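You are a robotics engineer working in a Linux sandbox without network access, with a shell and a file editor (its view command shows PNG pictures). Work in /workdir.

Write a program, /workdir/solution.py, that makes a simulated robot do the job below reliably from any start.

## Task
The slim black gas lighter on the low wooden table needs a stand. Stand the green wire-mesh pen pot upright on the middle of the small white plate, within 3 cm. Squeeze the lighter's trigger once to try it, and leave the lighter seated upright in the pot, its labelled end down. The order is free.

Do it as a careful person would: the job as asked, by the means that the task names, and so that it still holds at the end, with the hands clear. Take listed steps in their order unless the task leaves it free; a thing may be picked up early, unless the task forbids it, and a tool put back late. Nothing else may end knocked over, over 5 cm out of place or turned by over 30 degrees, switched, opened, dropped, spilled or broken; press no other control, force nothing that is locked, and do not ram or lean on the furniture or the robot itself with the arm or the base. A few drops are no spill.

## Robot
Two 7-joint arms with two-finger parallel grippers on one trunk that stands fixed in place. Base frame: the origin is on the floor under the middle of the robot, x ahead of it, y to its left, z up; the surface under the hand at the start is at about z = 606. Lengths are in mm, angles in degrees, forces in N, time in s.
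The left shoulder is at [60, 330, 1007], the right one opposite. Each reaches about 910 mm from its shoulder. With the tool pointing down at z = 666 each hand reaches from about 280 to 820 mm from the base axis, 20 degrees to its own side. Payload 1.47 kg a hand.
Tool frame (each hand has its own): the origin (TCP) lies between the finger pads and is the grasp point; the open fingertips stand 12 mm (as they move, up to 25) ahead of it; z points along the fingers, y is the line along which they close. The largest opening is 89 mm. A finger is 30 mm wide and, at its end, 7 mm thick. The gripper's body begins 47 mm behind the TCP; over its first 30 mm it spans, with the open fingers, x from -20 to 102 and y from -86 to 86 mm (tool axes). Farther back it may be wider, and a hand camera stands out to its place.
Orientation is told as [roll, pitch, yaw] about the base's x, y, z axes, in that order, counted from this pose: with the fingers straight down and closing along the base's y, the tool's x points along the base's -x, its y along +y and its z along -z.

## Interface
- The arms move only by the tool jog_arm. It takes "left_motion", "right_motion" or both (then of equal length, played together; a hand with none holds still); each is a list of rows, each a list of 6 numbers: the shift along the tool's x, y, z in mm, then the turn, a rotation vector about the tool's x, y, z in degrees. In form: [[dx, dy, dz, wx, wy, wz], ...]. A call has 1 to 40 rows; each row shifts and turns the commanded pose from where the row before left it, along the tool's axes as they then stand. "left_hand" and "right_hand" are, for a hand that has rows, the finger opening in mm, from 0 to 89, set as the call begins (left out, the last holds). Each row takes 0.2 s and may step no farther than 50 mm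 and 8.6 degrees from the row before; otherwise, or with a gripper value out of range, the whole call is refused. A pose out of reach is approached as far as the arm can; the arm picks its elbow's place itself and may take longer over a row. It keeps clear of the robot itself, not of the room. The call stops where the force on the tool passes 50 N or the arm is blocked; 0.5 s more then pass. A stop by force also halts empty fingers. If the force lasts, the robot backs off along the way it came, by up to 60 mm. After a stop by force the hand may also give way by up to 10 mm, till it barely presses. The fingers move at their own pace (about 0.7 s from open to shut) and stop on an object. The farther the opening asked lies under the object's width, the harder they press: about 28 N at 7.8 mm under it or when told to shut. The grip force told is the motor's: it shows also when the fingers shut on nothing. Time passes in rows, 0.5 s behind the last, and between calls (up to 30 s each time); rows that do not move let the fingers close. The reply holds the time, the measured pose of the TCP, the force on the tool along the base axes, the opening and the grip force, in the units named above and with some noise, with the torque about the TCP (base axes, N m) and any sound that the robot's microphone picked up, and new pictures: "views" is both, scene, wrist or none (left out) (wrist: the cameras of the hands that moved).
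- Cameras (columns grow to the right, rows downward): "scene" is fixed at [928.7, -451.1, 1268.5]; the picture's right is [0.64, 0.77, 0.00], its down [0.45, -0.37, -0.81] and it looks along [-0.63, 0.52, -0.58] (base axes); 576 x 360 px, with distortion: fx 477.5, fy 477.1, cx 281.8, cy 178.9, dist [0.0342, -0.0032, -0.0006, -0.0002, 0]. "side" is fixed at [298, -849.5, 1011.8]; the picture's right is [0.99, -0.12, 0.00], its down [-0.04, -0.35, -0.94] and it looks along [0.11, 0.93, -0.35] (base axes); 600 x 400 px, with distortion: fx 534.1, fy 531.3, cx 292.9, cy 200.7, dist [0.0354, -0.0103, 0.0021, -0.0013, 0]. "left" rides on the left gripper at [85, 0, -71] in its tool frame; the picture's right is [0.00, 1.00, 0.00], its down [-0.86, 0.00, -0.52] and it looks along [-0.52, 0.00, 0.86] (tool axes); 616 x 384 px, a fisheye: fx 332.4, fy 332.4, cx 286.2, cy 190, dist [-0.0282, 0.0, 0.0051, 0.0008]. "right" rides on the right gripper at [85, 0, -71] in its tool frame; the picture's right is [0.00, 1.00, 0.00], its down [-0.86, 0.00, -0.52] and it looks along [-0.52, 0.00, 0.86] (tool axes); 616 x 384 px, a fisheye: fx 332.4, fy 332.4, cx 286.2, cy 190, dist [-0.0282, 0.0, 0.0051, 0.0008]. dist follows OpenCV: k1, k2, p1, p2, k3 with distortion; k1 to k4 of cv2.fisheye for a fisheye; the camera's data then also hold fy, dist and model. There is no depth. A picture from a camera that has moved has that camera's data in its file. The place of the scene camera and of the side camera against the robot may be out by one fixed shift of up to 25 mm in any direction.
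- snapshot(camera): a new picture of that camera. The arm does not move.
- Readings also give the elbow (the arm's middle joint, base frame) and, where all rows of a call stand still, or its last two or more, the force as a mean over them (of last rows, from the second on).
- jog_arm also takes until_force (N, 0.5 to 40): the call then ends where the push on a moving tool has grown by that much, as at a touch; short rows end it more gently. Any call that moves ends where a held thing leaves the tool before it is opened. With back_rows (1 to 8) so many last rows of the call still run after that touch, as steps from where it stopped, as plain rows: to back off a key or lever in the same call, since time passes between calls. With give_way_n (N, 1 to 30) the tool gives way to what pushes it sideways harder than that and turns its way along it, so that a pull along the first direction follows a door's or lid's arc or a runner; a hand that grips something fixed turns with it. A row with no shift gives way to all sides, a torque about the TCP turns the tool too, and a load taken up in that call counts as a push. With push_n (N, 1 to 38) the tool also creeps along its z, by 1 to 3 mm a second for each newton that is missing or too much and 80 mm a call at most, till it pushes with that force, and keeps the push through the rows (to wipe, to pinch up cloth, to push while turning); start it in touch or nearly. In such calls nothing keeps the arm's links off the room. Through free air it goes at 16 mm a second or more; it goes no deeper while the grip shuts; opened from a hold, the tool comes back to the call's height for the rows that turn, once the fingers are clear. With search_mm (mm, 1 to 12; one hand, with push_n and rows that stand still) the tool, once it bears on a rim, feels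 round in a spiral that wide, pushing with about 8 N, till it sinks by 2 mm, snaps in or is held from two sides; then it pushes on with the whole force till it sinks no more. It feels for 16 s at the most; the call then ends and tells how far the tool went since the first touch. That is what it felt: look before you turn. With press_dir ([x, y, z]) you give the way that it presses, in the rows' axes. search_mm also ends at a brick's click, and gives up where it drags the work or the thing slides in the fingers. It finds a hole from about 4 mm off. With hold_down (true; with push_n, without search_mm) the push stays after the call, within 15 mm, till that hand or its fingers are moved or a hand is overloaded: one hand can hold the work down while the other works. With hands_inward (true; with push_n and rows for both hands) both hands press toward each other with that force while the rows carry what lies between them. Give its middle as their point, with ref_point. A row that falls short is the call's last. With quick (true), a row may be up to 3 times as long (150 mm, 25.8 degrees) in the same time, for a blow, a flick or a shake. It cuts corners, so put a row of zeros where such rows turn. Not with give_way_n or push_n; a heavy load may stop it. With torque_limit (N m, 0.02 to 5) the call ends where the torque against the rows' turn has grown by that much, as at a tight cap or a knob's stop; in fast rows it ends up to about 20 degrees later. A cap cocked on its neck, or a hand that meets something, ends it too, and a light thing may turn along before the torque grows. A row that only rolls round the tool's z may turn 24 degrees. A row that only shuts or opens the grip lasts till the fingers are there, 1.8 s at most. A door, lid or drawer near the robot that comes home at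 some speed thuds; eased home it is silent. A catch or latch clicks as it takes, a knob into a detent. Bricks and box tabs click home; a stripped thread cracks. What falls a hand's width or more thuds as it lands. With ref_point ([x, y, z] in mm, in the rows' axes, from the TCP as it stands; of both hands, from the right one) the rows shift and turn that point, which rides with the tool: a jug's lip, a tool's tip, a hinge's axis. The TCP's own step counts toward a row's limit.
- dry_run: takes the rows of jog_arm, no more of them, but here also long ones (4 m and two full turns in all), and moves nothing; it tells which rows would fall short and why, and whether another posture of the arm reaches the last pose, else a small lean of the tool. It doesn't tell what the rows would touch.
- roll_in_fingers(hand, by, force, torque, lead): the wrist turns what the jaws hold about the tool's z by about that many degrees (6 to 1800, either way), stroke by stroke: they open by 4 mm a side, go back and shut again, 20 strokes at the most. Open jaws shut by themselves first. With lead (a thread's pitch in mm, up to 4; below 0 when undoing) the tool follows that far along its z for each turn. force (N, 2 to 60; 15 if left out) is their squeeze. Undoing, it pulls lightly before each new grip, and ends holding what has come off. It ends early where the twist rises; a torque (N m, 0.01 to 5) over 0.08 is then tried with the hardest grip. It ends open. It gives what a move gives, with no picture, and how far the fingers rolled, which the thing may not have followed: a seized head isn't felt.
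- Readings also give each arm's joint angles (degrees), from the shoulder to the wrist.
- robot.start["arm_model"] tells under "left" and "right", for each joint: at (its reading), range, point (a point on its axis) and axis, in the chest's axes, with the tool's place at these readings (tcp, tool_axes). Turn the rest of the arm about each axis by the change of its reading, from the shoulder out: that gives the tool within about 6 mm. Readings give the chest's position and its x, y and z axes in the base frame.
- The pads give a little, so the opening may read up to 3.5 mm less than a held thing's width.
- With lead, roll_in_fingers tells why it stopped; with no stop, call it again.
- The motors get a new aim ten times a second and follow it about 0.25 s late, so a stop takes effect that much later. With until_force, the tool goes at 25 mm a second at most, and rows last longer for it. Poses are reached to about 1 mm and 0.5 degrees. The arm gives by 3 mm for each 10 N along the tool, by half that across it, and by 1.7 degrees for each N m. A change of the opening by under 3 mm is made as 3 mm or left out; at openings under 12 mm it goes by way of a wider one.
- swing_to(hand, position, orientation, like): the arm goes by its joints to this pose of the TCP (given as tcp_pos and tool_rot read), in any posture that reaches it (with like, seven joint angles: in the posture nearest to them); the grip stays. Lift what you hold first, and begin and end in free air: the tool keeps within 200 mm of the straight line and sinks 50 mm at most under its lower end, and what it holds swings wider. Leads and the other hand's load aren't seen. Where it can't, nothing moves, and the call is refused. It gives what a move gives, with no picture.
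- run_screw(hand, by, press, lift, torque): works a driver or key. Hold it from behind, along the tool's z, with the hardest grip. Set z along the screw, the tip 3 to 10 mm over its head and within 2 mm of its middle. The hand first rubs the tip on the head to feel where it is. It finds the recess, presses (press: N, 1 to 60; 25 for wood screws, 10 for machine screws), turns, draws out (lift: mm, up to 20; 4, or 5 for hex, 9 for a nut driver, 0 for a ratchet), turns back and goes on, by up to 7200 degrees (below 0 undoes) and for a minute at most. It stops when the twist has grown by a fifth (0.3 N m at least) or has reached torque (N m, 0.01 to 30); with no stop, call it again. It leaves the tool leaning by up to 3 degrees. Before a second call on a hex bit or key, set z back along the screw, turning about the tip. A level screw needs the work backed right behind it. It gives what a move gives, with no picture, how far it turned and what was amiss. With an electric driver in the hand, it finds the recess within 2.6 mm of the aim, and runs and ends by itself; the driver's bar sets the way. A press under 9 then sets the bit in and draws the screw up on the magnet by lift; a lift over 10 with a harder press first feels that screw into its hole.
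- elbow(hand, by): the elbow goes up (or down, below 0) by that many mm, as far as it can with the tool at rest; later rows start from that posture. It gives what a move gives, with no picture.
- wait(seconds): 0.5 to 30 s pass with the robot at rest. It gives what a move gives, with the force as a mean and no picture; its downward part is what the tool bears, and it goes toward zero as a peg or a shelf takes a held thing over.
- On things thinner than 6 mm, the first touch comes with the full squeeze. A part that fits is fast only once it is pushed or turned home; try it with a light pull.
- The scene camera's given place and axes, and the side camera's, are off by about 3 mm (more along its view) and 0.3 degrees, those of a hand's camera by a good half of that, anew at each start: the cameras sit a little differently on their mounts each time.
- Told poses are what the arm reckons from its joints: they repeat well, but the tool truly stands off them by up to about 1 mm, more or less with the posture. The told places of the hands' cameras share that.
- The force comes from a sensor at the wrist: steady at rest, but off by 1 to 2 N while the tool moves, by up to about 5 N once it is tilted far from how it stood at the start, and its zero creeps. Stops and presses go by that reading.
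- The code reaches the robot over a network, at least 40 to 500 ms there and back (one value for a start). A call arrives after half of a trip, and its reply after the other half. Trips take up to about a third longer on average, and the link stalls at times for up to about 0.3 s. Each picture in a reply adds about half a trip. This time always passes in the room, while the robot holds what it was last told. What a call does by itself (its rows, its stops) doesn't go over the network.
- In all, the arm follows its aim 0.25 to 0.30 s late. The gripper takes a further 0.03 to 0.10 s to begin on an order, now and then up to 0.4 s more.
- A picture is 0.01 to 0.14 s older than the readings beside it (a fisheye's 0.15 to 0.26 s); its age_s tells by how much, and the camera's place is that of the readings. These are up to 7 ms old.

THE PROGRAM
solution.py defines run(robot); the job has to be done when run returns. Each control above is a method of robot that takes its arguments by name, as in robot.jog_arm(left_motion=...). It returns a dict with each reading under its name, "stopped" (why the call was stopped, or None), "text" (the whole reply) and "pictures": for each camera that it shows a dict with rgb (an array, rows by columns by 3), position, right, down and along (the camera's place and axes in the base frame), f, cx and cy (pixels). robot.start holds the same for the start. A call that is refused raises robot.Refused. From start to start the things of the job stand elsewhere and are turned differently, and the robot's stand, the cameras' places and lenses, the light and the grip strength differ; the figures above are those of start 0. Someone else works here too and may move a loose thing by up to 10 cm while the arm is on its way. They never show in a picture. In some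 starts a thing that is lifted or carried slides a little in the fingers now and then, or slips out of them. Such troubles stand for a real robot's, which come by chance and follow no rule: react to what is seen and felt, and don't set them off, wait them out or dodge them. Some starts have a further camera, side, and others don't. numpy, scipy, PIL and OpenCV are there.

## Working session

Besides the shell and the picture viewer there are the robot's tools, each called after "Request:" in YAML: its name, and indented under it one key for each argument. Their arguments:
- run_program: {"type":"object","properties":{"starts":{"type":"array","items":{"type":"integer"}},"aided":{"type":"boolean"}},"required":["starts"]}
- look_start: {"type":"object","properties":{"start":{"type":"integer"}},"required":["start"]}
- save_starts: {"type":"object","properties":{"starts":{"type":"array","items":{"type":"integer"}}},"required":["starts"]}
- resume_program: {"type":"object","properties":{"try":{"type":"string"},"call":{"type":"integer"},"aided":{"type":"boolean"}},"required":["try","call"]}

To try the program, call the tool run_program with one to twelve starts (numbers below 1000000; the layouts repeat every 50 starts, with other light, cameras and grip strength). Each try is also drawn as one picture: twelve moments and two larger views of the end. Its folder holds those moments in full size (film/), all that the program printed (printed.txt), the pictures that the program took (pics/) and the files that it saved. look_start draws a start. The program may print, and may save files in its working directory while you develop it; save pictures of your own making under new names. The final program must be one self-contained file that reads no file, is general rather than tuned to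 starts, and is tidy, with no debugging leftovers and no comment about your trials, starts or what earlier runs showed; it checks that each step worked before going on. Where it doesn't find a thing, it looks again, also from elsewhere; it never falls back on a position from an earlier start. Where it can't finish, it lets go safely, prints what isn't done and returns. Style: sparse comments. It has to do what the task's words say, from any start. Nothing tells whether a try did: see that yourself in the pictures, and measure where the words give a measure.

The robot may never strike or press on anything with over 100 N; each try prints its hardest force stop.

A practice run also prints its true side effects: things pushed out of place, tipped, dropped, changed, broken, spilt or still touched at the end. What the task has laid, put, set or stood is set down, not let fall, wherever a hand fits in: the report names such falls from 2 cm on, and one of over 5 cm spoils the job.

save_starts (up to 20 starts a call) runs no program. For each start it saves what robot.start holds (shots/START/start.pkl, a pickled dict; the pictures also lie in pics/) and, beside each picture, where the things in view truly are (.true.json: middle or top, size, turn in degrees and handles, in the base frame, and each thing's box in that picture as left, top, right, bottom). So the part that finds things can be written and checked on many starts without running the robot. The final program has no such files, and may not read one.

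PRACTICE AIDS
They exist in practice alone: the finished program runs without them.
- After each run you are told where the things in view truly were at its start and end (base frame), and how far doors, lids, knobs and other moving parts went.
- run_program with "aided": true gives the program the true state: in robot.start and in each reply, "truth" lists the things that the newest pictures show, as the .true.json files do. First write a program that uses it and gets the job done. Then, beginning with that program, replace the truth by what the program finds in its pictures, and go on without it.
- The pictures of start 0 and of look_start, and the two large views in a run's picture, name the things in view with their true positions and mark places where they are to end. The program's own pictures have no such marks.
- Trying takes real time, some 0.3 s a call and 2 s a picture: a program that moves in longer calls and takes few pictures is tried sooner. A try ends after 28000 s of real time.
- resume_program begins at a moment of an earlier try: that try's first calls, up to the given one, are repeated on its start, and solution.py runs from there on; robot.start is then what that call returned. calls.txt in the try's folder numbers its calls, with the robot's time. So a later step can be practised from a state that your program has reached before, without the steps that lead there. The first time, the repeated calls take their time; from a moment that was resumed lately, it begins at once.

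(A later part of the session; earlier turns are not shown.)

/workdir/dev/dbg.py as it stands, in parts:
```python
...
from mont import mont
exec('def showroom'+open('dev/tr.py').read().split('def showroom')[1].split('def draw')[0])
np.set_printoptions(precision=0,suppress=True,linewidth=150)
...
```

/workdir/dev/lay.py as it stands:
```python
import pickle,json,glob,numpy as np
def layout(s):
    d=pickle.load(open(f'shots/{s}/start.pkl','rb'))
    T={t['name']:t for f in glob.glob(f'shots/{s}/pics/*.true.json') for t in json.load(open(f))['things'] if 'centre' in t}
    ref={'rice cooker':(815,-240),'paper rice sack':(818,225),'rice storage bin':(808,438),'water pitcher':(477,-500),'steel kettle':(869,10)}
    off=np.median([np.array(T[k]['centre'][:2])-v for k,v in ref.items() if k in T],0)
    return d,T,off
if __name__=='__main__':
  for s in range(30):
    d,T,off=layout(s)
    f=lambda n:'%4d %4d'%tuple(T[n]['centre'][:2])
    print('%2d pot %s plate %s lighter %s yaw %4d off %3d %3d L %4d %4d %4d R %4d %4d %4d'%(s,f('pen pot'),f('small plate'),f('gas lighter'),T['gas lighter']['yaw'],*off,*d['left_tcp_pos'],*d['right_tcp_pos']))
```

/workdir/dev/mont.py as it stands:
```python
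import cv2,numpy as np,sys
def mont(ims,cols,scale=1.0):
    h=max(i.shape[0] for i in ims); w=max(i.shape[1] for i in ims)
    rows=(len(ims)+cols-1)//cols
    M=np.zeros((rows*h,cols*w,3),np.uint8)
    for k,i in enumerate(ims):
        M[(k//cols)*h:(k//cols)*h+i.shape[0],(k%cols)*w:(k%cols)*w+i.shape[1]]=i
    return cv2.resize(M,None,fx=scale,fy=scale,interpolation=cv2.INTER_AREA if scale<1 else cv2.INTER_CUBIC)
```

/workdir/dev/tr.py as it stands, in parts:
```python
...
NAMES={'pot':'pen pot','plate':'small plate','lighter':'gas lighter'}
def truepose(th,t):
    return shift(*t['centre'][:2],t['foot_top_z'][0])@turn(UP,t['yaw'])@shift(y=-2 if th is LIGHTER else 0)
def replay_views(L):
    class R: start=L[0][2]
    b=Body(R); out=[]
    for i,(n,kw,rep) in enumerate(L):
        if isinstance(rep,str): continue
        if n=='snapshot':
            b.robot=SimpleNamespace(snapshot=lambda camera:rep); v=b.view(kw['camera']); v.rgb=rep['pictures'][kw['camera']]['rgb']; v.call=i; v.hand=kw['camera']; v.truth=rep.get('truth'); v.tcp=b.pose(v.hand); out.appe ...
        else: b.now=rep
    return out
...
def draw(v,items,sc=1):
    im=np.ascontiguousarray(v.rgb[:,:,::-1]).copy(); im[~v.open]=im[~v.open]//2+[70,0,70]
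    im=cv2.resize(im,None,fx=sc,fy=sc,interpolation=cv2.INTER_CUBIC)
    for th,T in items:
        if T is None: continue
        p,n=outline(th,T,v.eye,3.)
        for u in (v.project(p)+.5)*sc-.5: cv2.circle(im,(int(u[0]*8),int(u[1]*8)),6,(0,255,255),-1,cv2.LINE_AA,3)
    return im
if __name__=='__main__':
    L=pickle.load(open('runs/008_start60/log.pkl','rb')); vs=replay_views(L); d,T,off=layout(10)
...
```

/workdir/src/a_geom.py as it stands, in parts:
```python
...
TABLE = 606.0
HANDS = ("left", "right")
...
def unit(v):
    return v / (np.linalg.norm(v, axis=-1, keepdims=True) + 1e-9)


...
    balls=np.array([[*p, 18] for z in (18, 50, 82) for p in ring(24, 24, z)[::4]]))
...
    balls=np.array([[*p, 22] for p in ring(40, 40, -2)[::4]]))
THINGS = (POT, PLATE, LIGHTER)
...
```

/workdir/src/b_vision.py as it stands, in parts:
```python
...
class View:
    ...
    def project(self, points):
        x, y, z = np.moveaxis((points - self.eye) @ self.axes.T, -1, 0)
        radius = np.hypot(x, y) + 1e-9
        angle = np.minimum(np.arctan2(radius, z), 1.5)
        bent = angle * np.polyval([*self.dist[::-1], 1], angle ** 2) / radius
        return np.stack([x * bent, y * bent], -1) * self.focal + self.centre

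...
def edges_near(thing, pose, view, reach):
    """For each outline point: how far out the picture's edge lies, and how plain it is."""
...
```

```bash
cd /workdir; cat runs/009_start52/log.txt | sed 's/ J \[[^]]*\]//; s/  */ /g; s/locate True//' | cut -c1-135 | tail -n +8
```

```text
  plate at [515, 14, 616] lean 0.0 | err [-5.3, -0.5, 0.0] tilt 0 q0.51 h215 n6 (0.3s)
  pot at [492, -236, 655] lean 0.0 | err [-2.1, -0.9, 0.0] tilt 0 q0.75 h327 n1 (0.0s)
  lighter at [578, 240, 714] lean 0.0 | err [-3.3, -1.6, -0.5] tilt 0 dyaw 0 q0.75 h370 n8 (0.4s)
 #11 t20 swing l [400, 320, 964] w 88.7 F [-0.3, 0.0, 0.0]
 #12 t26 swing r [400, -320, 965] w 88.7 F [0.1, 0.2, 0.2]
  plate at [515, 13, 616] lean 0.0 | err [-4.8, -0.9, 0.0] tilt 0 q0.52 h334 n6 (0.5s)
  pot at [492, -236, 655] lean 0.0 | err [-1.5, -1.4, 0.0] tilt 0 q0.79 h426 n1 (0.0s)
  lighter at [578, 241, 714] lean 0.0 | err [-2.6, -0.6, -0.5] tilt 0 dyaw -0 q0.66 h412 n8 (0.7s)
 #15 t30 swing l [400, 340, 965] w 88.7 F [0.0, 0.1, -0.1]
 #16 t32 swing r [330, -340, 965] w 88.7 F [0.1, 0.4, 0.3]
 plan_pick pot->plate right cost 1.3 tilt 0 (1.7s)
 #17 t35 swing r [459, -216, 920] w 88.7 F [-0.2, 0.0, 0.3]
 #18 t37 jog_a r [459, -217, 921] w 36.4 F [0.0, 0.3, 0.2]
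 #19 t40 jog_a r [459, -218, 753] w 36.4 F [0.0, 0.3, 0.2]
  pot at [494, -236, 655] lean 0.0 | err [-0.5, -0.7, 0.0] tilt 0 q0.84 h110 n1 (0.0s)
 #22 t44 jog_a r [459, -217, 695] w 36.4 F [0.0, 0.2, 0.3]
 #23 t46 jog_a r [458, -217, 695] w 6.8 F [-0.3, 0.3, 0.4]
 #24 t50 jog_a r [482, 33, 726] w 6.8 F [-0.1, 0.4, -0.9]
 see_load True pot at [514, 15, 685] lean 2.1 | err [1.5, 0.6, -1.0] tilt 1 best q0.64 n1 slid [4.9 5.7] (0.0s)
  plate at [517, 12, 616] lean 0.0 | err [-2.6, -2.2, 0.0] tilt 0 q0.62 h95 n1 (0.0s)
 #27 t53 jog_a r [484, 29, 728] w 6.8 F [-0.1, 0.3, -0.8]
 see_load True pot at [517, 10, 688] lean 2.0 | err [0.6, 0.4, -0.9] tilt 2 best q0.66 n1 slid [5. 6.6] (0.0s)
  plate at [517, 12, 616] lean 0.0 | err [-2.6, -2.2, 0.0] tilt 0 q0.61 h92 n1 (0.0s)
 #30 t56 jog_a r [486, 31, 727] w 6.8 F [-0.1, 0.2, -0.8]
 see_load True pot at [519, 13, 686] lean 2.4 | err [1.8, 0.5, -0.7] tilt 1 best q0.65 n1 slid [6. 6.6] (0.0s)
  plate at [518, 12, 616] lean 0.0 | err [-2.4, -2.4, 0.0] tilt 0 q0.61 h94 n1 (0.0s)
 #33 t58 jog_a r [483, 29, 727] w 6.8 F [0.0, 0.3, -0.8]
 see_load True pot at [518, 11, 687] lean 0.5 | err [1.5, -0.0, -1.0] tilt 3 best q0.65 n1 slid [5.4 6.6] (0.0s)
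  plate at [517, 11, 616] lean 0.0 | err [-2.8, -2.5, 0.0] tilt 0 q0.61 h93 n1 (0.0s)
 #36 t61 jog_a r [483, 30, 711] w 6.8 F [0.1, 0.3, -0.8]
 #37 t64 jog_a r [483, 30, 705] w 6.8 F [0.5, 0.2, 0.3] stopped in row 7 (right hand): the force on the tool changed by as much as was 
 #38 t66 jog_a r [484, 30, 705] w 36.0 F [-0.3, 0.1, 0.4]
 #39 t68 jog_a r [481, 29, 765] w 36.0 F [-0.2, 0.3, 0.4]
 #40 t70 jog_a r [481, 29, 920] w 36.0 F [-0.1, 0.1, 0.2]
 #41 t72 jog_a r [481, 29, 920] w 88.7 F [-0.1, 0.2, 0.1]
 #42 t74 swing r [330, -340, 965] w 88.7 F [0.0, 0.7, 0.4]
  plate at [514, 17, 616] lean 0.0 | err [-5.2, 3.4, 0.0] tilt 0 q0.60 h81 n1 (0.0s)
  pot at [518, 14, 662] lean 0.0 | err [-1.4, 0.1, -2.0] tilt 3 q0.68 h140 n1 (0.0s)
  lighter at [577, 242, 714] lean 0.0 | err [-3.5, 0.5, -0.5] tilt 0 dyaw 2 q0.68 h177 n8 (0.2s)
 plan_pick lighter->pot left cost 3.4 tilt 15 (1.4s)
 #45 t84 swing l [565, 233, 920] w 88.7 F [0.0, 0.1, -0.5]
 #46 t85 jog_a l [565, 234, 920] w 52.0 F [0.0, 0.1, -0.5]
 #47 t87 jog_a l [565, 233, 861] w 52.0 F [-0.1, 0.3, -0.2]
  lighter at [578, 240, 714] lean 0.0 | err [-3.0, -2.5, -0.5] tilt 0 dyaw -0 q0.75 h175 n8 (0.2s)
 #50 t90 jog_a l [564, 231, 861] w 52.0 F [0.2, 0.4, -0.3]
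  lighter at [577, 239, 714] lean 0.0 | err [-3.8, -2.7, -0.5] tilt 0 dyaw -1 q0.76 h174 n8 (0.2s)
 #53 t95 jog_a l [578, 239, 803] w 52.0 F [0.1, 0.6, -0.2]
 #54 t97 jog_a l [578, 239, 803] w 21.8 F [0.2, 0.5, -0.3]
 #55 t102 jog_a l [520, 15, 935] w 21.8 F [0.3, 0.4, -1.8]
 see_load True lighter at [520, 16, 843] lean 3.6 | err [-1.5, -1.8, -2.5] tilt 1 dyaw -2 best q0.84 n1 slid [6.7 3.7] (0.0s)
  pot at [519, 11, 662] lean 0.0 | err [0.4, -2.9, -2.0] tilt 3 q0.52 h80 n15 (0.4s)
 #58 t105 jog_a l [515, 10, 937] w 21.8 F [-0.1, 0.3, -1.8]
 see_load True lighter at [521, 12, 845] lean 1.4 | err [-2.2, -1.5, -3.0] tilt 3 dyaw -1 best q0.79 n1 slid [4.9 2.5] (0.0s)
  pot at [520, 11, 662] lean 0.0 | err [0.5, -2.8, -2.0] tilt 3 q0.54 h81 n15 (0.4s)
 #61 t108 jog_a l [518, 11, 936] w 21.8 F [0.2, 0.5, -1.5]
 see_load True lighter at [522, 12, 844] lean 0.1 | err [-2.0, -2.0, -2.6] tilt 2 dyaw -2 best q0.80 n1 slid [5.3 2.8] (0.0s)
  pot at [520, 11, 662] lean 0.0 | err [0.7, -2.8, -2.0] tilt 3 q0.54 h80 n15 (0.4s)
 #64 t115 jog_a l [516, 11, 826] w 21.8 F [0.2, 0.5, -1.7]
 #65 t118 jog_a l [517, 11, 816] w 21.8 F [0.3, 0.6, 0.2] stopped in row 10 (left hand): the force on the tool changed by as much as wa
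 #66 t120 jog_a l [517, 11, 816] w 52.0 F [0.3, 0.6, -0.2]
 #67 t122 jog_a l [502, 3, 874] w 52.0 F [0.2, 0.3, -0.4]
 #68 t124 jog_a l [502, 3, 920] w 52.0 F [0.2, 0.4, -0.3]
 #69 t126 jog_a l [502, 3, 920] w 88.7 F [0.2, 0.4, -0.2]
 #70 t132 swing l [400, 340, 966] w 88.7 F [0.2, 0.1, -0.1]
  plate at [513, 17, 616] lean 0.0 | err [-6.0, 3.0, 0.0] tilt 0 q0.63 h87 n1 (0.0s)
  pot at [517, 14, 662] lean 0.0 | err [-1.9, -0.4, -1.0] tilt 3 q0.53 h111 n15 (0.4s)
  lighter at [528, 6, 724] lean 0.0 | err [-0.5, -3.9, -1.5] tilt 3 dyaw -5 q0.50 h82 n81 (7.3s)
 #73 t144 swing l [494, 53, 920] w 88.7 F [1.4, 1.3, 0.8]
 #74 t145 jog_a l [494, 54, 920] w 74.8 F [1.3, 1.4, 0.9]
 #75 t148 jog_a l [494, 54, 777] w 74.8 F [1.0, 1.6, 0.9]
  lighter at [533, 0, 724] lean 0.0 | err [5.2, -9.7, -1.5] tilt 3 dyaw 2 q0.56 h84 n8 (0.3s)
 #78 t151 jog_a l [495, 44, 777] w 74.8 F [1.4, 1.6, 0.5]
  lighter at [535, 0, 724] lean 0.0 | err [6.7, -9.9, -1.5] tilt 3 dyaw 6 q0.59 h87 n8 (0.3s)
 #81 t153 jog_a l [492, 40, 776] w 74.8 F [1.0, 1.3, 0.6]
  lighter at [536, 0, 724] lean 0.0 | err [7.9, -10.1, -1.5] tilt 3 dyaw 5 q0.57 h87 n8 (0.3s)
 #84 t158 jog_a l [526, 0, 748] w 74.8 F [1.3, 1.6, 0.6]
 #85 t160 jog_a l [526, 0, 748] w 45.6 F [1.2, 1.5, 1.2] heard: click
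 #86 t162 jog_a l [526, 0, 748] w 75.1 F [1.3, 1.6, 0.6]
 #87 t164 jog_a l [495, 42, 776] w 75.1 F [1.4, 1.4, 0.9]
 #88 t166 jog_a l [495, 42, 921] w 75.1 F [1.2, 1.5, 0.7]
 #89 t168 jog_a l [495, 42, 920] w 88.7 F [1.2, 1.6, 0.7]
 #90 t172 swing l [400, 340, 965] w 88.7 F [-0.1, -0.2, -0.2]
  plate at [514, 17, 616] lean 0.0 | err [-5.5, 2.9, 0.0] tilt 0 q0.62 h88 n1 (0.0s)
  pot at [518, 13, 662] lean 0.0 | err [-1.4, -1.0, -1.0] tilt 3 q0.56 h115 n1 (0.0s)
  lighter at [530, 7, 724] lean 0.0 | err [-0.1, -4.0, -1.5] tilt 3 dyaw -8 q0.52 h84 n81 (7.5s)
The job is done.
cpu 28 s, 93 calls
```

View /workdir/runs/009_start52/film.png

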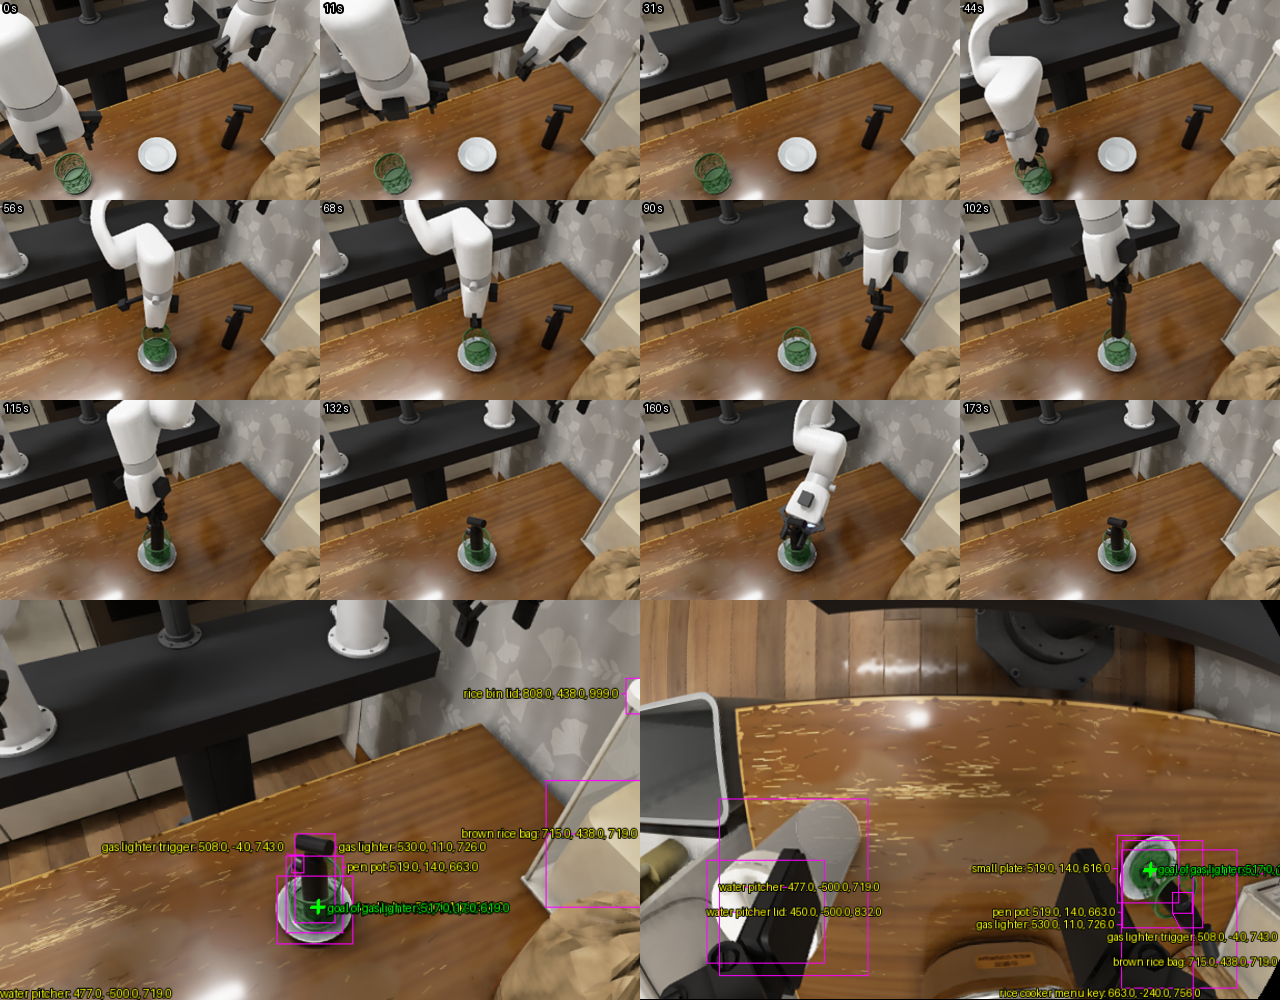

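```bash
cd /workdir; cat > dev/shape.py <<'E'
exec(open('dev/tr.py').read().split("if __name__")[0])
np.set_printoptions(precision=1,suppress=True,linewidth=160)
data=[]
for s in range(30):
    d,T,off=layout(s)
    for v in replay_views([('start',{},d)]+[('snapshot',{'camera':h},d) for h in HANDS]): data.append((v,{th:truepose(th,T[NAMES[th.name]]) for th in THINGS}))
for th in (PLATE,POT):
    R=[]
    for v,P in data:
        p,n,px,o,pl,vis=edges_near(th,P[th],v,9.)
        k=vis&(pl>.6); rel=p-P[th][:3,3]; tow=unit((v.eye-P[th][:3,3])*[1,1,0]); slope=np.hypot(*(v.eye-P[th][:3,3])[:2])/(v.eye[2]-TABLE)
        a=np.degrees(np.arccos(np.clip(unit(rel*[1,1,0])@tow,-1,1))); loc=rel@P[th][:3,:3]; b=np.degrees(np.arctan2(loc[:,1],loc[:,0]))%360
        R.append(np.c_[a,b,np.full(len(a),slope),o,rel[:,2],px][k])
    R=np.vstack(R); print(th.name,len(R))
    for lo,hi in ((0,.4),(.4,.8),(.8,2)):
        print(' slope',lo,np.array([np.median(R[(R[:,2]>lo)&(R[:,2]<hi)&(R[:,0]>=a)&(R[:,0]<a+30),3]) for a in range(0,180,30)]))
    print(' own angle',np.array([np.median(R[(R[:,1]>=a)&(R[:,1]<a+20),3]) for a in range(0,360,20)]))
ims=[]
for v,P in data:
    c=v.project(P[PLATE][:3,3]); 
    if 70<c[0]<540 and 70<c[1]<250 and len(ims)<12:
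        im=draw(v,[(PLATE,P[PLATE])],3); x,y=(c*3).astype(int); ims.append(im[y-180:y+180,x-180:x+180])
cv2.imwrite('v/a.png',mont(ims,4,0.9))
E
python dev/shape.py
```

```text
plate 4253
 slope 0 [2.8 2.4 2.  1.5 1.3 0.9]
 slope 0.4 [3.5 3.3 2.5 1.5 0.9 1. ]
 slope 0.8 [ 4.3  4.   3.   1.   0.  -0.3]
 own angle [2.4 2.5 2.5 2.6 2.4 2.5 2.1 1.9 1.6 1.5 1.  1.2 1.3 1.7 2.2 2.  2.4 2.5]
pot 2224
 slope 0 [ 0.   0.  -0.5 -0.1 -0.3 -0.6]
 slope 0.4 [-1.9 -1.7 -1.2 -0.5 -0.5 -0.6]
 slope 0.8 [-3.3 -2.7 -2.3 -2.4 -2.  -2.2]
 own angle [-0.7 -1.4 -1.  -1.7 -0.8 -0.6 -1.  -0.5 -1.1 -1.1 -1.5 -1.4 -1.6 -1.3 -1.3 -1.2 -1.  -1.1]
```

View /workdir/v/a.png

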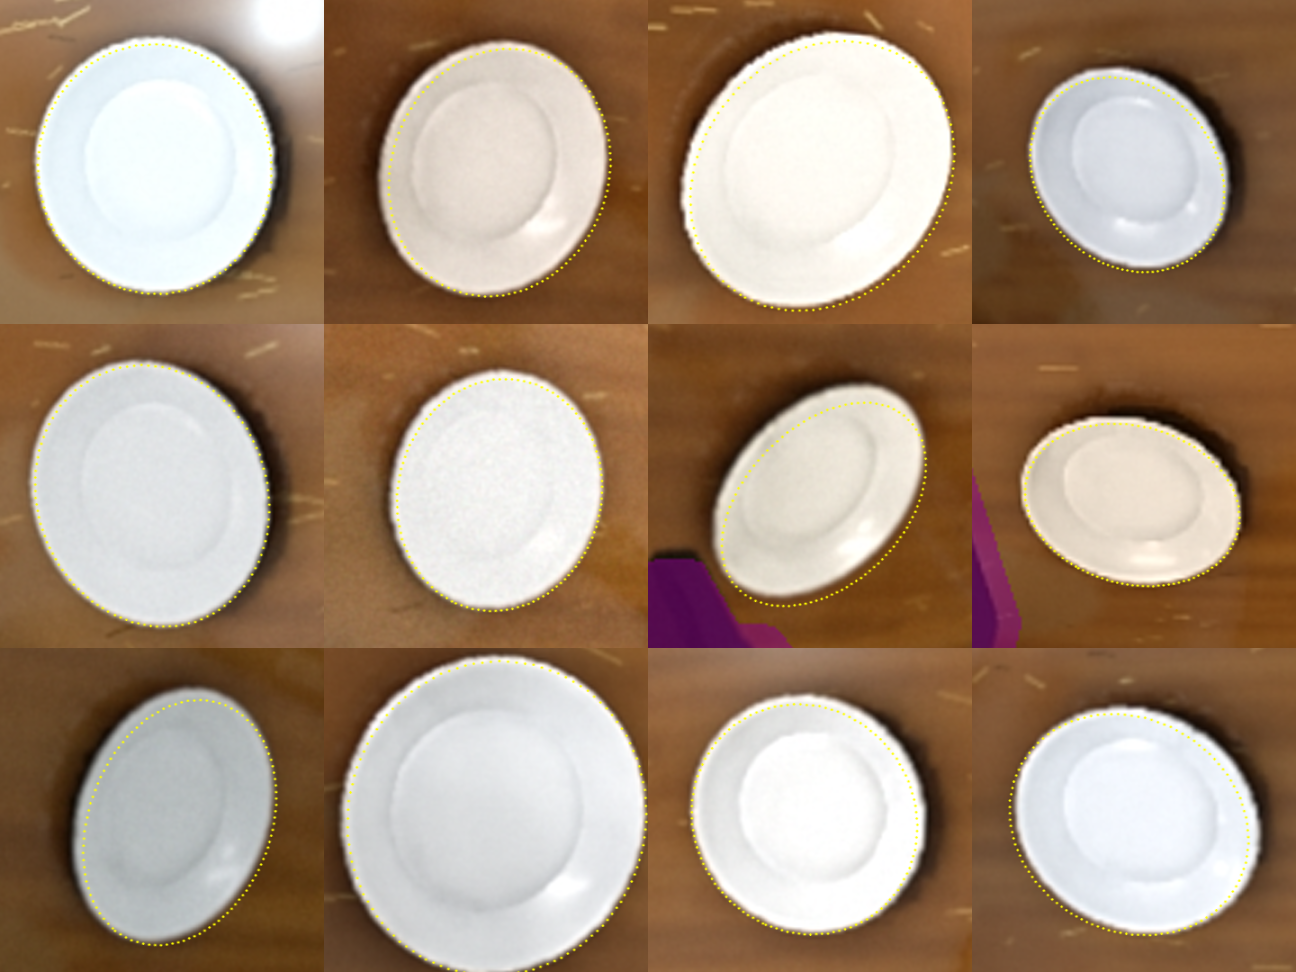

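```bash
cd /workdir && cat src/a_geom.py src/b_vision.py
```

```text
"""Stand the pen pot on the plate, seat the lighter in it, and squeeze its trigger once."""
from dataclasses import dataclass
from itertools import product
from types import SimpleNamespace

import cv2
import numpy as np
from scipy import ndimage
from scipy.spatial.transform import Rotation

TABLE = 606.0
HANDS = ("left", "right")
OTHER = {"left": "right", "right": "left"}
UP = np.array([0.0, 0.0, 1.0])


class Retry(Exception):
    """A step went wrong; look again and go on from what is seen."""


class GiveUp(Exception):
    """The job cannot be finished."""


# ---------------------------------------------------------------- poses

def shift(x=0.0, y=0.0, z=0.0):
    pose = np.eye(4)
    pose[:3, 3] = x, y, z
    return pose


def turn(axis, degrees):
    pose = np.eye(4)
    pose[:3, :3] = Rotation.from_rotvec(np.radians(degrees) * np.asarray(axis, float)).as_matrix()
    return pose


DOWN = turn([0, 1, 0], 180)


def tool(point, heading, tilt):
    """Fingers down, then leant by tilt toward the heading; they close level."""
    return shift(*point) @ turn(UP, heading) @ turn([0, 1, 0], -tilt) @ DOWN


def apply(pose, points):
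    return points @ np.swapaxes(pose[..., :3, :3], -1, -2) + pose[..., None, :3, 3]


def unit(v):
    return v / (np.linalg.norm(v, axis=-1, keepdims=True) + 1e-9)


def difference(a, b):
    """Shift and rotation vector, in base axes, that lead from pose a to pose b."""
    spin = b[..., :3, :3] @ np.swapaxes(a[..., :3, :3], -1, -2)
    return b[..., :3, 3] - a[..., :3, 3], Rotation.from_matrix(spin).as_rotvec()


def gap(a, b):
    move, spin = difference(a, b)
    return np.linalg.norm(move, axis=-1), np.degrees(np.linalg.norm(spin, axis=-1))


def between(a, b, share):
    move, spin = difference(a, b)
    pose = a.copy()
    pose[..., :3, 3] += move * share
    pose[..., :3, :3] = Rotation.from_rotvec(spin * share).as_matrix() @ a[..., :3, :3]
    return pose


def lean(pose):
    return np.degrees(np.arccos(np.clip(pose[2, 2], -1, 1)))


def upright(pose):
    """The pose, turned about its origin the shortest way till its z points up."""
    result = turn(unit(np.cross(pose[:3, 2], UP)), lean(pose)) @ pose
    result[:3, 3] = pose[:3, 3]
    return result


def yaw(pose):
    level = upright(pose)
    return np.degrees(np.arctan2(level[1, 0], level[0, 0]))


def apart(a, b):
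    return np.hypot(*(a[:2, 3] - b[:2, 3]))


# ---------------------------------------------------------------- the things

def ring(rx, ry, z, power=2.0):
    angle = np.linspace(0, 2 * np.pi, 32, endpoint=False)
    x, y = (np.sign(v) * np.abs(v) ** (2 / power) for v in (np.cos(angle), np.sin(angle)))
    return np.stack([rx * x, ry * y, np.full_like(x, z)], 1)


def cylinder(radius, low, high):
    return np.vstack([ring(radius, radius, low), ring(radius, radius, high)])


@dataclass(eq=False)
class Thing:
    """Convex parts for seeing it and balls for avoiding it, about the middle of its foot."""
    name: str
    height: float
    parts: list
    balls: np.ndarray


# The lighter's trigger faces its -y.
TRIGGER_Z, TRIGGER_Y, NOZZLE_Z = 125.0, -7.0, 195.0
POT_SEAT, POT_FLOOR = 7.0, 4.0
LIGHTER = Thing(
    name="lighter", height=215.0,
    parts=[np.vstack([ring(17.5, 17.5, 0, 3.2), ring(15.5, 17, 140, 3.2), ring(11.5, 12.5, 165, 3.2)]),
           cylinder(8.5, 160, 192),
           apply(shift(0, 2, NOZZLE_Z) @ turn([1, 0, 0], -65), cylinder(10.8, -25, 25)),
           apply(shift(z=TRIGGER_Z) @ turn([1, 0, 0], 90), cylinder(10.5, 10, 31))],
    balls=np.array([[0, 0, z, 19] for z in range(19, 165, 28)]
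                   + [[0, -21, 125, 12], [0, -12, 188, 14], [0, 16, 201, 14]], float))
POT = Thing(
    name="pot", height=98.0, parts=[cylinder(40, 0, 98)],
    balls=np.array([[*p, 18] for z in (18, 50, 82) for p in ring(24, 24, z)[::4]]))
PLATE = Thing(
    name="plate", height=20.0, parts=[cylinder(58.5, 19, 20)],
    balls=np.array([[*p, 22] for p in ring(40, 40, -2)[::4]]))
THINGS = (POT, PLATE, LIGHTER)


def balls_of(thing, pose):
    return np.c_[apply(pose, thing.balls[:, :3]), thing.balls[:, 3]]


# ---------------------------------------------------------------- the arms

def fingertip(opening):
    """How far the fingertips stand ahead of the TCP."""
    return 25.6 - 55 + np.sqrt(55 ** 2 - (opening / 2 - 8.1) ** 2)


def hand_balls(opening):
    """Balls [x, y, z, radius] that cover the gripper; the first six are its fingers."""
    y, tip = opening / 2, fingertip(opening)
    pairs = [[0, y + 3, tip - 10, 13], [0, y + 9, tip - 38, 17], [0, y + 26, tip - 68, 17],
             [0, 28, -70, 27], [0, 18, -115, 36]]
    single = [[0, 0, -160, 45], [0, 0, -205, 42], [0, 0, -250, 43],
              [-42, 0, -105, 26], [92, 0, -82, 24], [60, 0, -112, 14]]
    return np.array([[x, s * y, z, r] for x, y, z, r in pairs for s in (1, -1)] + single, float)


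class Arm:
    """Kinematics of one arm, for many postures at once."""

    def __init__(self, name, start):
        model, chest = start["arm_model"][name], np.array(start["chest position"])
        self.side = 1 if name == "left" else -1
        self.zero, self.limits = np.radians(model["at"]), np.radians(model["range"])
        self.limits[3] = np.radians([32, 165])
        self.points, self.axes = np.array(model["point"]) + chest, unit(np.array(model["axis"]))
        self.tcp = shift(*(np.array(model["tcp"]) + chest))
        self.tcp[:3, :3] = Rotation.from_matrix(np.array(model["tool_axes"]).T).as_matrix()

    def forward(self, q):
        pose = np.tile(np.eye(4), (len(q), 1, 1))
        points, axes = [], []
        for point, axis, angle in zip(self.points, self.axes, (q - self.zero).T):
            points.append(pose[:, :3, :3] @ point + pose[:, :3, 3])
            axes.append(pose[:, :3, :3] @ axis)
            joint = np.tile(np.eye(4), (len(q), 1, 1))
            joint[:, :3, :3] = Rotation.from_rotvec(angle[:, None] * axis).as_matrix()
            joint[:, :3, 3] = point - joint[:, :3, :3] @ point
            pose = pose @ joint
        return pose @ self.tcp, np.stack(points, 1), np.stack(axes, 1)

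    def solve(self, q, goal, rounds):
        """Least joint motion toward the goal, as the robot's own control does it."""
        for _ in range(rounds):
            pose, points, axes = self.forward(q)
            move, spin = difference(pose, goal)
            rates = np.concatenate([np.cross(axes, pose[:, None, :3, 3] - points) / 400, axes], 2)
            square = np.swapaxes(rates, 1, 2) @ rates + 1e-3 * np.eye(6)
            step = (rates @ np.linalg.solve(square, np.hstack([move / 400, spin])[..., None]))[..., 0]
            q = q + step / np.maximum(1, np.abs(step).max(1, keepdims=True) / 0.5)
        return q

    def postures(self, goals, now):
        """Several postures for each goal, and the goal's index for each."""
        seeds = np.radians([[-swivel * 0.8, 20, swivel, 115, roll, 55, 0] for swivel, roll in
                            ((-60, 35), (-30, 15), (0, 0), (30, -15), (60, -35), (0, -80), (0, 80))])
        reach = goals[:, :3, 3] - 230 * goals[:, :3, 2] - self.points[0]
        q = np.tile(np.vstack([seeds, now]), (len(goals), 1, 1))
        q[:, :-1, 0] -= self.side * np.arctan2(reach[:, 1:2], reach[:, :1])
        index = np.repeat(np.arange(len(goals)), len(seeds) + 1)
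        q, goals = q.reshape(-1, 7), goals[index]
        pose, _, axes = self.forward(q)
        q[:, 6] += np.sum(difference(pose, goals)[1] * axes[:, 6], 1)
        return (self.solve(q, goals, 14) + np.pi) % (2 * np.pi) - np.pi, index

    def balls(self, q, opening):
        """TCP poses, and centres and radii of balls that cover the hand and the arm."""
        pose, points, axes = self.forward(q)
        shoulder, upper, elbow, wrist = (points[:, i] for i in (1, 2, 3, 4))
        out, bend = axes[:, 3] * self.side, axes[:, 5] * self.side
        back = axes[:, 4] * self.side
        links = [(wrist, 45), (wrist + 65 * bend, 48), (wrist + 65 * back + 50 * bend, 46),
                 (wrist + 125 * back + 15 * bend, 45), (wrist + 190 * back, 48),
                 (wrist + 250 * back + 30 * out, 52), (wrist + 320 * back + 80 * out, 55),
                 (elbow + 80 * out, 55), (elbow - 10 * out, 55), (0.3 * shoulder + 0.7 * upper, 58)]
        hand = hand_balls(opening)
        centres = np.concatenate([apply(pose, hand[:, :3]), np.stack([c for c, _ in links], 1)], 1)
        return pose, centres, np.r_[hand[:, 3], [r for _, r in links]]


# ---------------------------------------------------------------- seeing

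def finger_shapes(opening):
    """Convex point sets, in tool axes, round what the hand camera sees of its own fingers."""
    y, tip = opening / 2, fingertip(opening)
    boxes = [[(15, y, y + 8, tip), (15, y, y + 9, tip - 20)],
             [(16, y, y + 13, tip - 14), (16, y - 2, y + 21, tip - 48)],
             [(17, y - 3, y + 21, tip - 36), (17, 0, y + 45, -62)]]
    return [np.array([[sx * x, side * v, z] for x, low, high, z in box for sx in (1, -1) for v in (low, high)])
            for box in boxes for side in (1, -1)]


class View:
    """A hand camera's picture. Its maps are +1 on a colour, -1 off it and 0 where hidden."""

    def __init__(self, picture, shapes, balls):
        self.eye = np.array(picture["position"], float)
        self.axes = np.array([picture["right"], picture["down"], picture["along"]], float)
        self.focal = np.array([picture["f"], picture["fy"]])
        self.centre = np.array([picture["cx"], picture["cy"]])
        self.dist = np.array(picture["dist"])
        rgb = cv2.GaussianBlur(np.asarray(picture["rgb"], np.float32), (0, 0), 0.7)
        self.size = rgb.shape[:2]
        rows, columns = np.indices(self.size)
        self.open = np.hypot(columns - self.centre[0], rows - self.centre[1]) < 1.03 * self.focal[0]
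        self.open &= ~self.cover(shapes, balls, 4)
        self.maps = self.colours(rgb)

    def colours(self, rgb):
        red, green, blue = cv2.split(rgb)
        soft = cv2.GaussianBlur(rgb, (0, 0), 1.0) + 4
        warmth = np.log(soft[..., 0] / soft[..., 1])
        wood = self.open & (warmth > np.percentile(warmth[self.open], 80) - 0.15)
        level, tint = np.median(red[wood]), np.median(warmth[wood])
        grey = np.clip((tint - 0.2 - warmth) / 0.15, 0, 1)

        leaf = (green - np.maximum(red, blue)) / (green + 25)
        mesh = cv2.morphologyEx((leaf > 0.14).astype(np.uint8), cv2.MORPH_CLOSE, disc(7))
        mesh = cv2.morphologyEx(ndimage.binary_fill_holes(mesh).astype(np.uint8), cv2.MORPH_OPEN, disc(1))
        pot = np.maximum(np.clip((leaf - 0.14) / 0.14, -1, 1), 2.0 * cv2.erode(mesh, disc(1)) - 1)
        lighter = np.clip((0.47 + 0.3 * grey - red / level) / 0.15, -1, 1)
        plate = np.clip((blue / level - 0.7) / 0.3, -1, 1)
        plate[cv2.dilate(mesh, disc(2)) > 0] = 0
        lighter[(cv2.dilate((leaf > 0.1).astype(np.uint8), disc(1)) > 0)] = 0

        red, green, blue = cv2.split(cv2.GaussianBlur(cv2.medianBlur(rgb.astype(np.uint8), 9) * np.float32(1), (0, 0), 2))
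        hue, richness = (green - blue) / np.maximum(red - blue, 5), (red - blue) / (red + 5)
        bare = np.where(hue < np.median(hue[wood]) + 0.045, 1.0, -0.6)
        bare[(richness < 0.65 * np.median(richness[wood])) | (red < 0.3 * level)] = -1
        maps = {"pot": pot, "plate": plate, "lighter": lighter, "table": bare}
        return {name: (values * self.open).astype(np.float32) for name, values in maps.items()}

    def project(self, points):
        x, y, z = np.moveaxis((points - self.eye) @ self.axes.T, -1, 0)
        radius = np.hypot(x, y) + 1e-9
        angle = np.minimum(np.arctan2(radius, z), 1.5)
        bent = angle * np.polyval([*self.dist[::-1], 1], angle ** 2) / radius
        return np.stack([x * bent, y * bent], -1) * self.focal + self.centre

    def sample(self, image, points):
        pixels = np.moveaxis(self.project(points)[..., ::-1], -1, 0)
        return ndimage.map_coordinates(image, pixels, order=1, output=np.float32)

    def cover(self, shapes, balls, margin):
        """Mask of the pixels that convex point sets and balls cover."""
        shapes = [np.linspace(s[:, None], s[None, ::max(1, len(s) // 8)], 5).reshape(-1, 3) for s in shapes]
        for *centre, radius in balls:
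            if (centre - self.eye) @ self.axes[2] > radius:
                shapes.append(centre + ring(radius, radius, 0) @ facing(centre - self.eye))
        mask = np.zeros(self.size, np.uint8)
        for shape in shapes:
            cv2.fillConvexPoly(mask, cv2.convexHull(np.round(self.project(shape)).astype(np.int32)), 1)
        return cv2.dilate(mask, disc(margin)) > 0


def disc(radius):
    return cv2.getStructuringElement(cv2.MORPH_ELLIPSE, (2 * radius + 1,) * 2)


def facing(direction):
    """Three axes, as rows, the last of which is the direction."""
    along = unit(direction)
    right = unit(np.cross(along, [0.31, 0.87, 0.38]))
    return np.array([right, np.cross(along, right), along])


def outline(thing, pose, eye, spacing):
    """Points on the thing's silhouette as seen from eye, and their outward directions."""
    parts = [apply(pose, part) for part in thing.parts]
    axes = facing(apply(pose, UP[None] * thing.height * 0.6)[0] - eye)

    def flat(points):
        local = (points - eye) @ axes.T
        return local[:, :2] / np.maximum(local[:, 2:], 1)

    rims = [part[cv2.convexHull(flat(part).astype(np.float32) * 1e3, returnPoints=False)[:, 0]]
            for part in parts]
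    points, normals = [], []
    for rim in rims:
        edges = np.roll(rim, -1, 0) - rim
        across = np.cross(edges, unit(rim - eye))
        ends = np.cumsum(np.linalg.norm(across, axis=1)) + 1e-6
        places = np.arange(spacing / 2, ends[-1], spacing)
        edge = np.searchsorted(ends, places)
        share = 1 - (ends[edge] - places) / np.diff(ends, prepend=0)[edge]
        found = rim[edge] + edges[edge] * share[:, None]
        shown = np.ones(len(found), bool)
        for other in rims:
            if other is not rim:
                walls = unit(np.cross(np.roll(other, -1, 0) - other, other - eye))
                shown &= ((found - eye) @ walls.T).max(1) > 1.0
        points.append(found[shown])
        normals.append(unit(across[edge])[shown])
    return np.vstack(points), np.vstack(normals)


def edges_near(thing, pose, view, reach):
    """For each outline point: how far out the picture's edge lies, and how plain it is."""
    points, normals = outline(thing, pose, view.eye, 3.0)
    pixel = np.linalg.norm(points - view.eye, axis=1) / view.focal[0]
    steps = np.linspace(-1, 1, 33)
    span = np.maximum(reach, 4 * pixel)
    values = view.sample(view.maps[thing.name],
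                         points[:, None] + (span[:, None] * steps)[..., None] * normals[:, None])
    inner = ndimage.uniform_filter1d(values, 7, axis=1, mode="nearest")
    plain = np.minimum(inner[:, 1:-7], -inner[:, 8:])
    before, after = values[:, 4:-4], values[:, 5:-3]
    plain = np.where((before > 0) & (after <= 0), plain, 0)
    best = np.argmax(plain * (1 - 0.6 * np.abs(steps[4:-4])), 1)
    rows = np.arange(len(points))
    part = before[rows, best] / np.maximum(before[rows, best] - after[rows, best], 1e-6)
    offset = (steps[4 + best] + np.clip(part, 0, 1) / 16) * span
    visible = (np.abs(values[:, 10:-10]) > 0).all(1)
    return points, normals, pixel, offset, np.clip(2 * plain[rows, best], 0, 1), visible


def fit(thing, pose, views, freedom, reach=14.0):
    """Pull the thing's outline onto the pictures' edges.

    freedom holds, as rows, the motions allowed: shift and turn about the thing's middle, in base axes.
    """
    for span in np.geomspace(reach, 4.0, 9):
        middle = apply(pose, UP[None] * thing.height / 2)[0]
        rows, misses, weights = [], [], []
        for view in views:
            points, normals, pixel, offset, plain, _ = edges_near(thing, pose, view, span)
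            rows.append(np.hstack([normals, np.cross(points - middle, normals) / 100]) @ freedom.T)
            misses.append(offset)
            weights.append(plain / (0.5 + pixel) ** 2)
        rows, misses, weights = np.vstack(rows), np.concatenate(misses), np.concatenate(weights)
        step = np.zeros(len(freedom))
        for scale in (span, span / 2.5):
            weighted = rows.T * weights / (1 + ((misses - rows @ step) / scale) ** 2) ** 2
            step = np.linalg.solve(weighted @ rows + 0.03 * np.eye(len(freedom)), weighted @ misses)
        move, spin = np.split(step @ freedom, 2)
        pose = shift(*(middle + move)) @ turn(spin / 100, np.degrees(1)) @ shift(*-middle) @ pose

    hits = seen = 0
    for view in views:
        _, _, pixel, offset, plain, visible = edges_near(thing, pose, view, 5.0)
        hits += np.sum(visible * plain * np.exp(-(offset / (1.5 + pixel)) ** 4))
        seen += np.sum(visible)
    return SimpleNamespace(pose=pose, hits=hits, quality=hits / (seen + 12))


SLIDE, STAND, FREE = np.eye(6)[:2], np.eye(6)[[0, 1, 5]], np.eye(6)


def search(thing, attitudes, views, count):
    """Likely poses of the thing on the table, among the attitudes shifted about."""
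    tile = np.array([[x, y, 0] for x, y in product(np.arange(-45.5, 49, 7), repeat=2)])
    scores, poses = [], []
    for attitude, x, y in product(attitudes, range(230, 830, 98), range(-540, 540, 98)):
        pose = shift(x, y) @ attitude
        middles = apply(pose, UP[None] * thing.height * 0.48) + tile
        looks = np.array([view.sample(view.maps[thing.name], middles) for view in views])
        offsets = tile[looks.max(0) > 0.3]
        if not len(offsets):
            continue
        score = 0
        for view in views:
            points, normals = outline(thing, pose, view.eye, 14.0)
            inside, outside = (view.sample(view.maps[thing.name], offsets[:, None] + points + side * normals)
                               for side in (-7, 7))
            score = score + np.maximum(np.minimum(inside, -outside), 0).mean(1)
        scores.append(score.max())
        poses.append(shift(*offsets[score.argmax()]) @ pose)
    return [poses[i] for i in np.argsort(scores)[::-1][:count]]


def best_of(fits):
    return max(fits, key=lambda f: f.hits * f.quality, default=SimpleNamespace(pose=None, hits=0, quality=0))


def refine(thing, pose, views, level):
    """The fit of a thing that stands near the pose on a surface of height level."""
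    pose = shift(z=level - pose[2, 3]) @ upright(pose)
    if thing is not LIGHTER:
        return fit(thing, pose, views, SLIDE)
    kept = fit(thing, pose, views, STAND)
    turned = best_of(fit(thing, kept.pose @ turn(UP, angle), views, STAND) for angle in range(45, 360, 45))
    return turned if turned.hits * turned.quality > 1.06 * kept.hits * kept.quality else kept


def find_standing(thing, views, level_at):
    places = search(thing, [shift(z=TABLE)], views, 4)
    found = best_of(fit(thing, shift(z=level_at(pose) - TABLE) @ pose, views, SLIDE) for pose in places)
    return refine(thing, found.pose, views, level_at(found.pose)) if found.hits else found


def find_lying(thing, views):
    rolls, radius, arc = ((0, 180), 17, 360) if thing is LIGHTER else ((0,), 40, 180)
    attitudes = [shift(z=TABLE + radius) @ turn(UP, angle) @ turn([0, 1, 0], 90) @ turn(UP, roll)
                 @ shift(z=-thing.height / 2) for angle, roll in product(range(0, arc, 15), rolls)]
    found = best_of(fit(thing, pose, views, FREE, 20) for pose in search(thing, attitudes, views, 8))
    if found.hits and thing is LIGHTER:
        found = best_of(fit(thing, found.pose @ turn(UP, angle), views, FREE) for angle in range(0, 360, 90))
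    return found


def find_leaning(pot, views):
    """The lighter's fit when it leans on the pot's rim."""
    guesses = [pot @ turn(UP, way) @ shift(-19, 0, POT_FLOOR + 6) @ turn([0, 1, 0], 23) @ turn(UP, angle)
               for way, angle in product(range(0, 360, 30), range(0, 360, 90))]
    return best_of(fit(LIGHTER, pose, views, FREE, 20) for pose in guesses)
```

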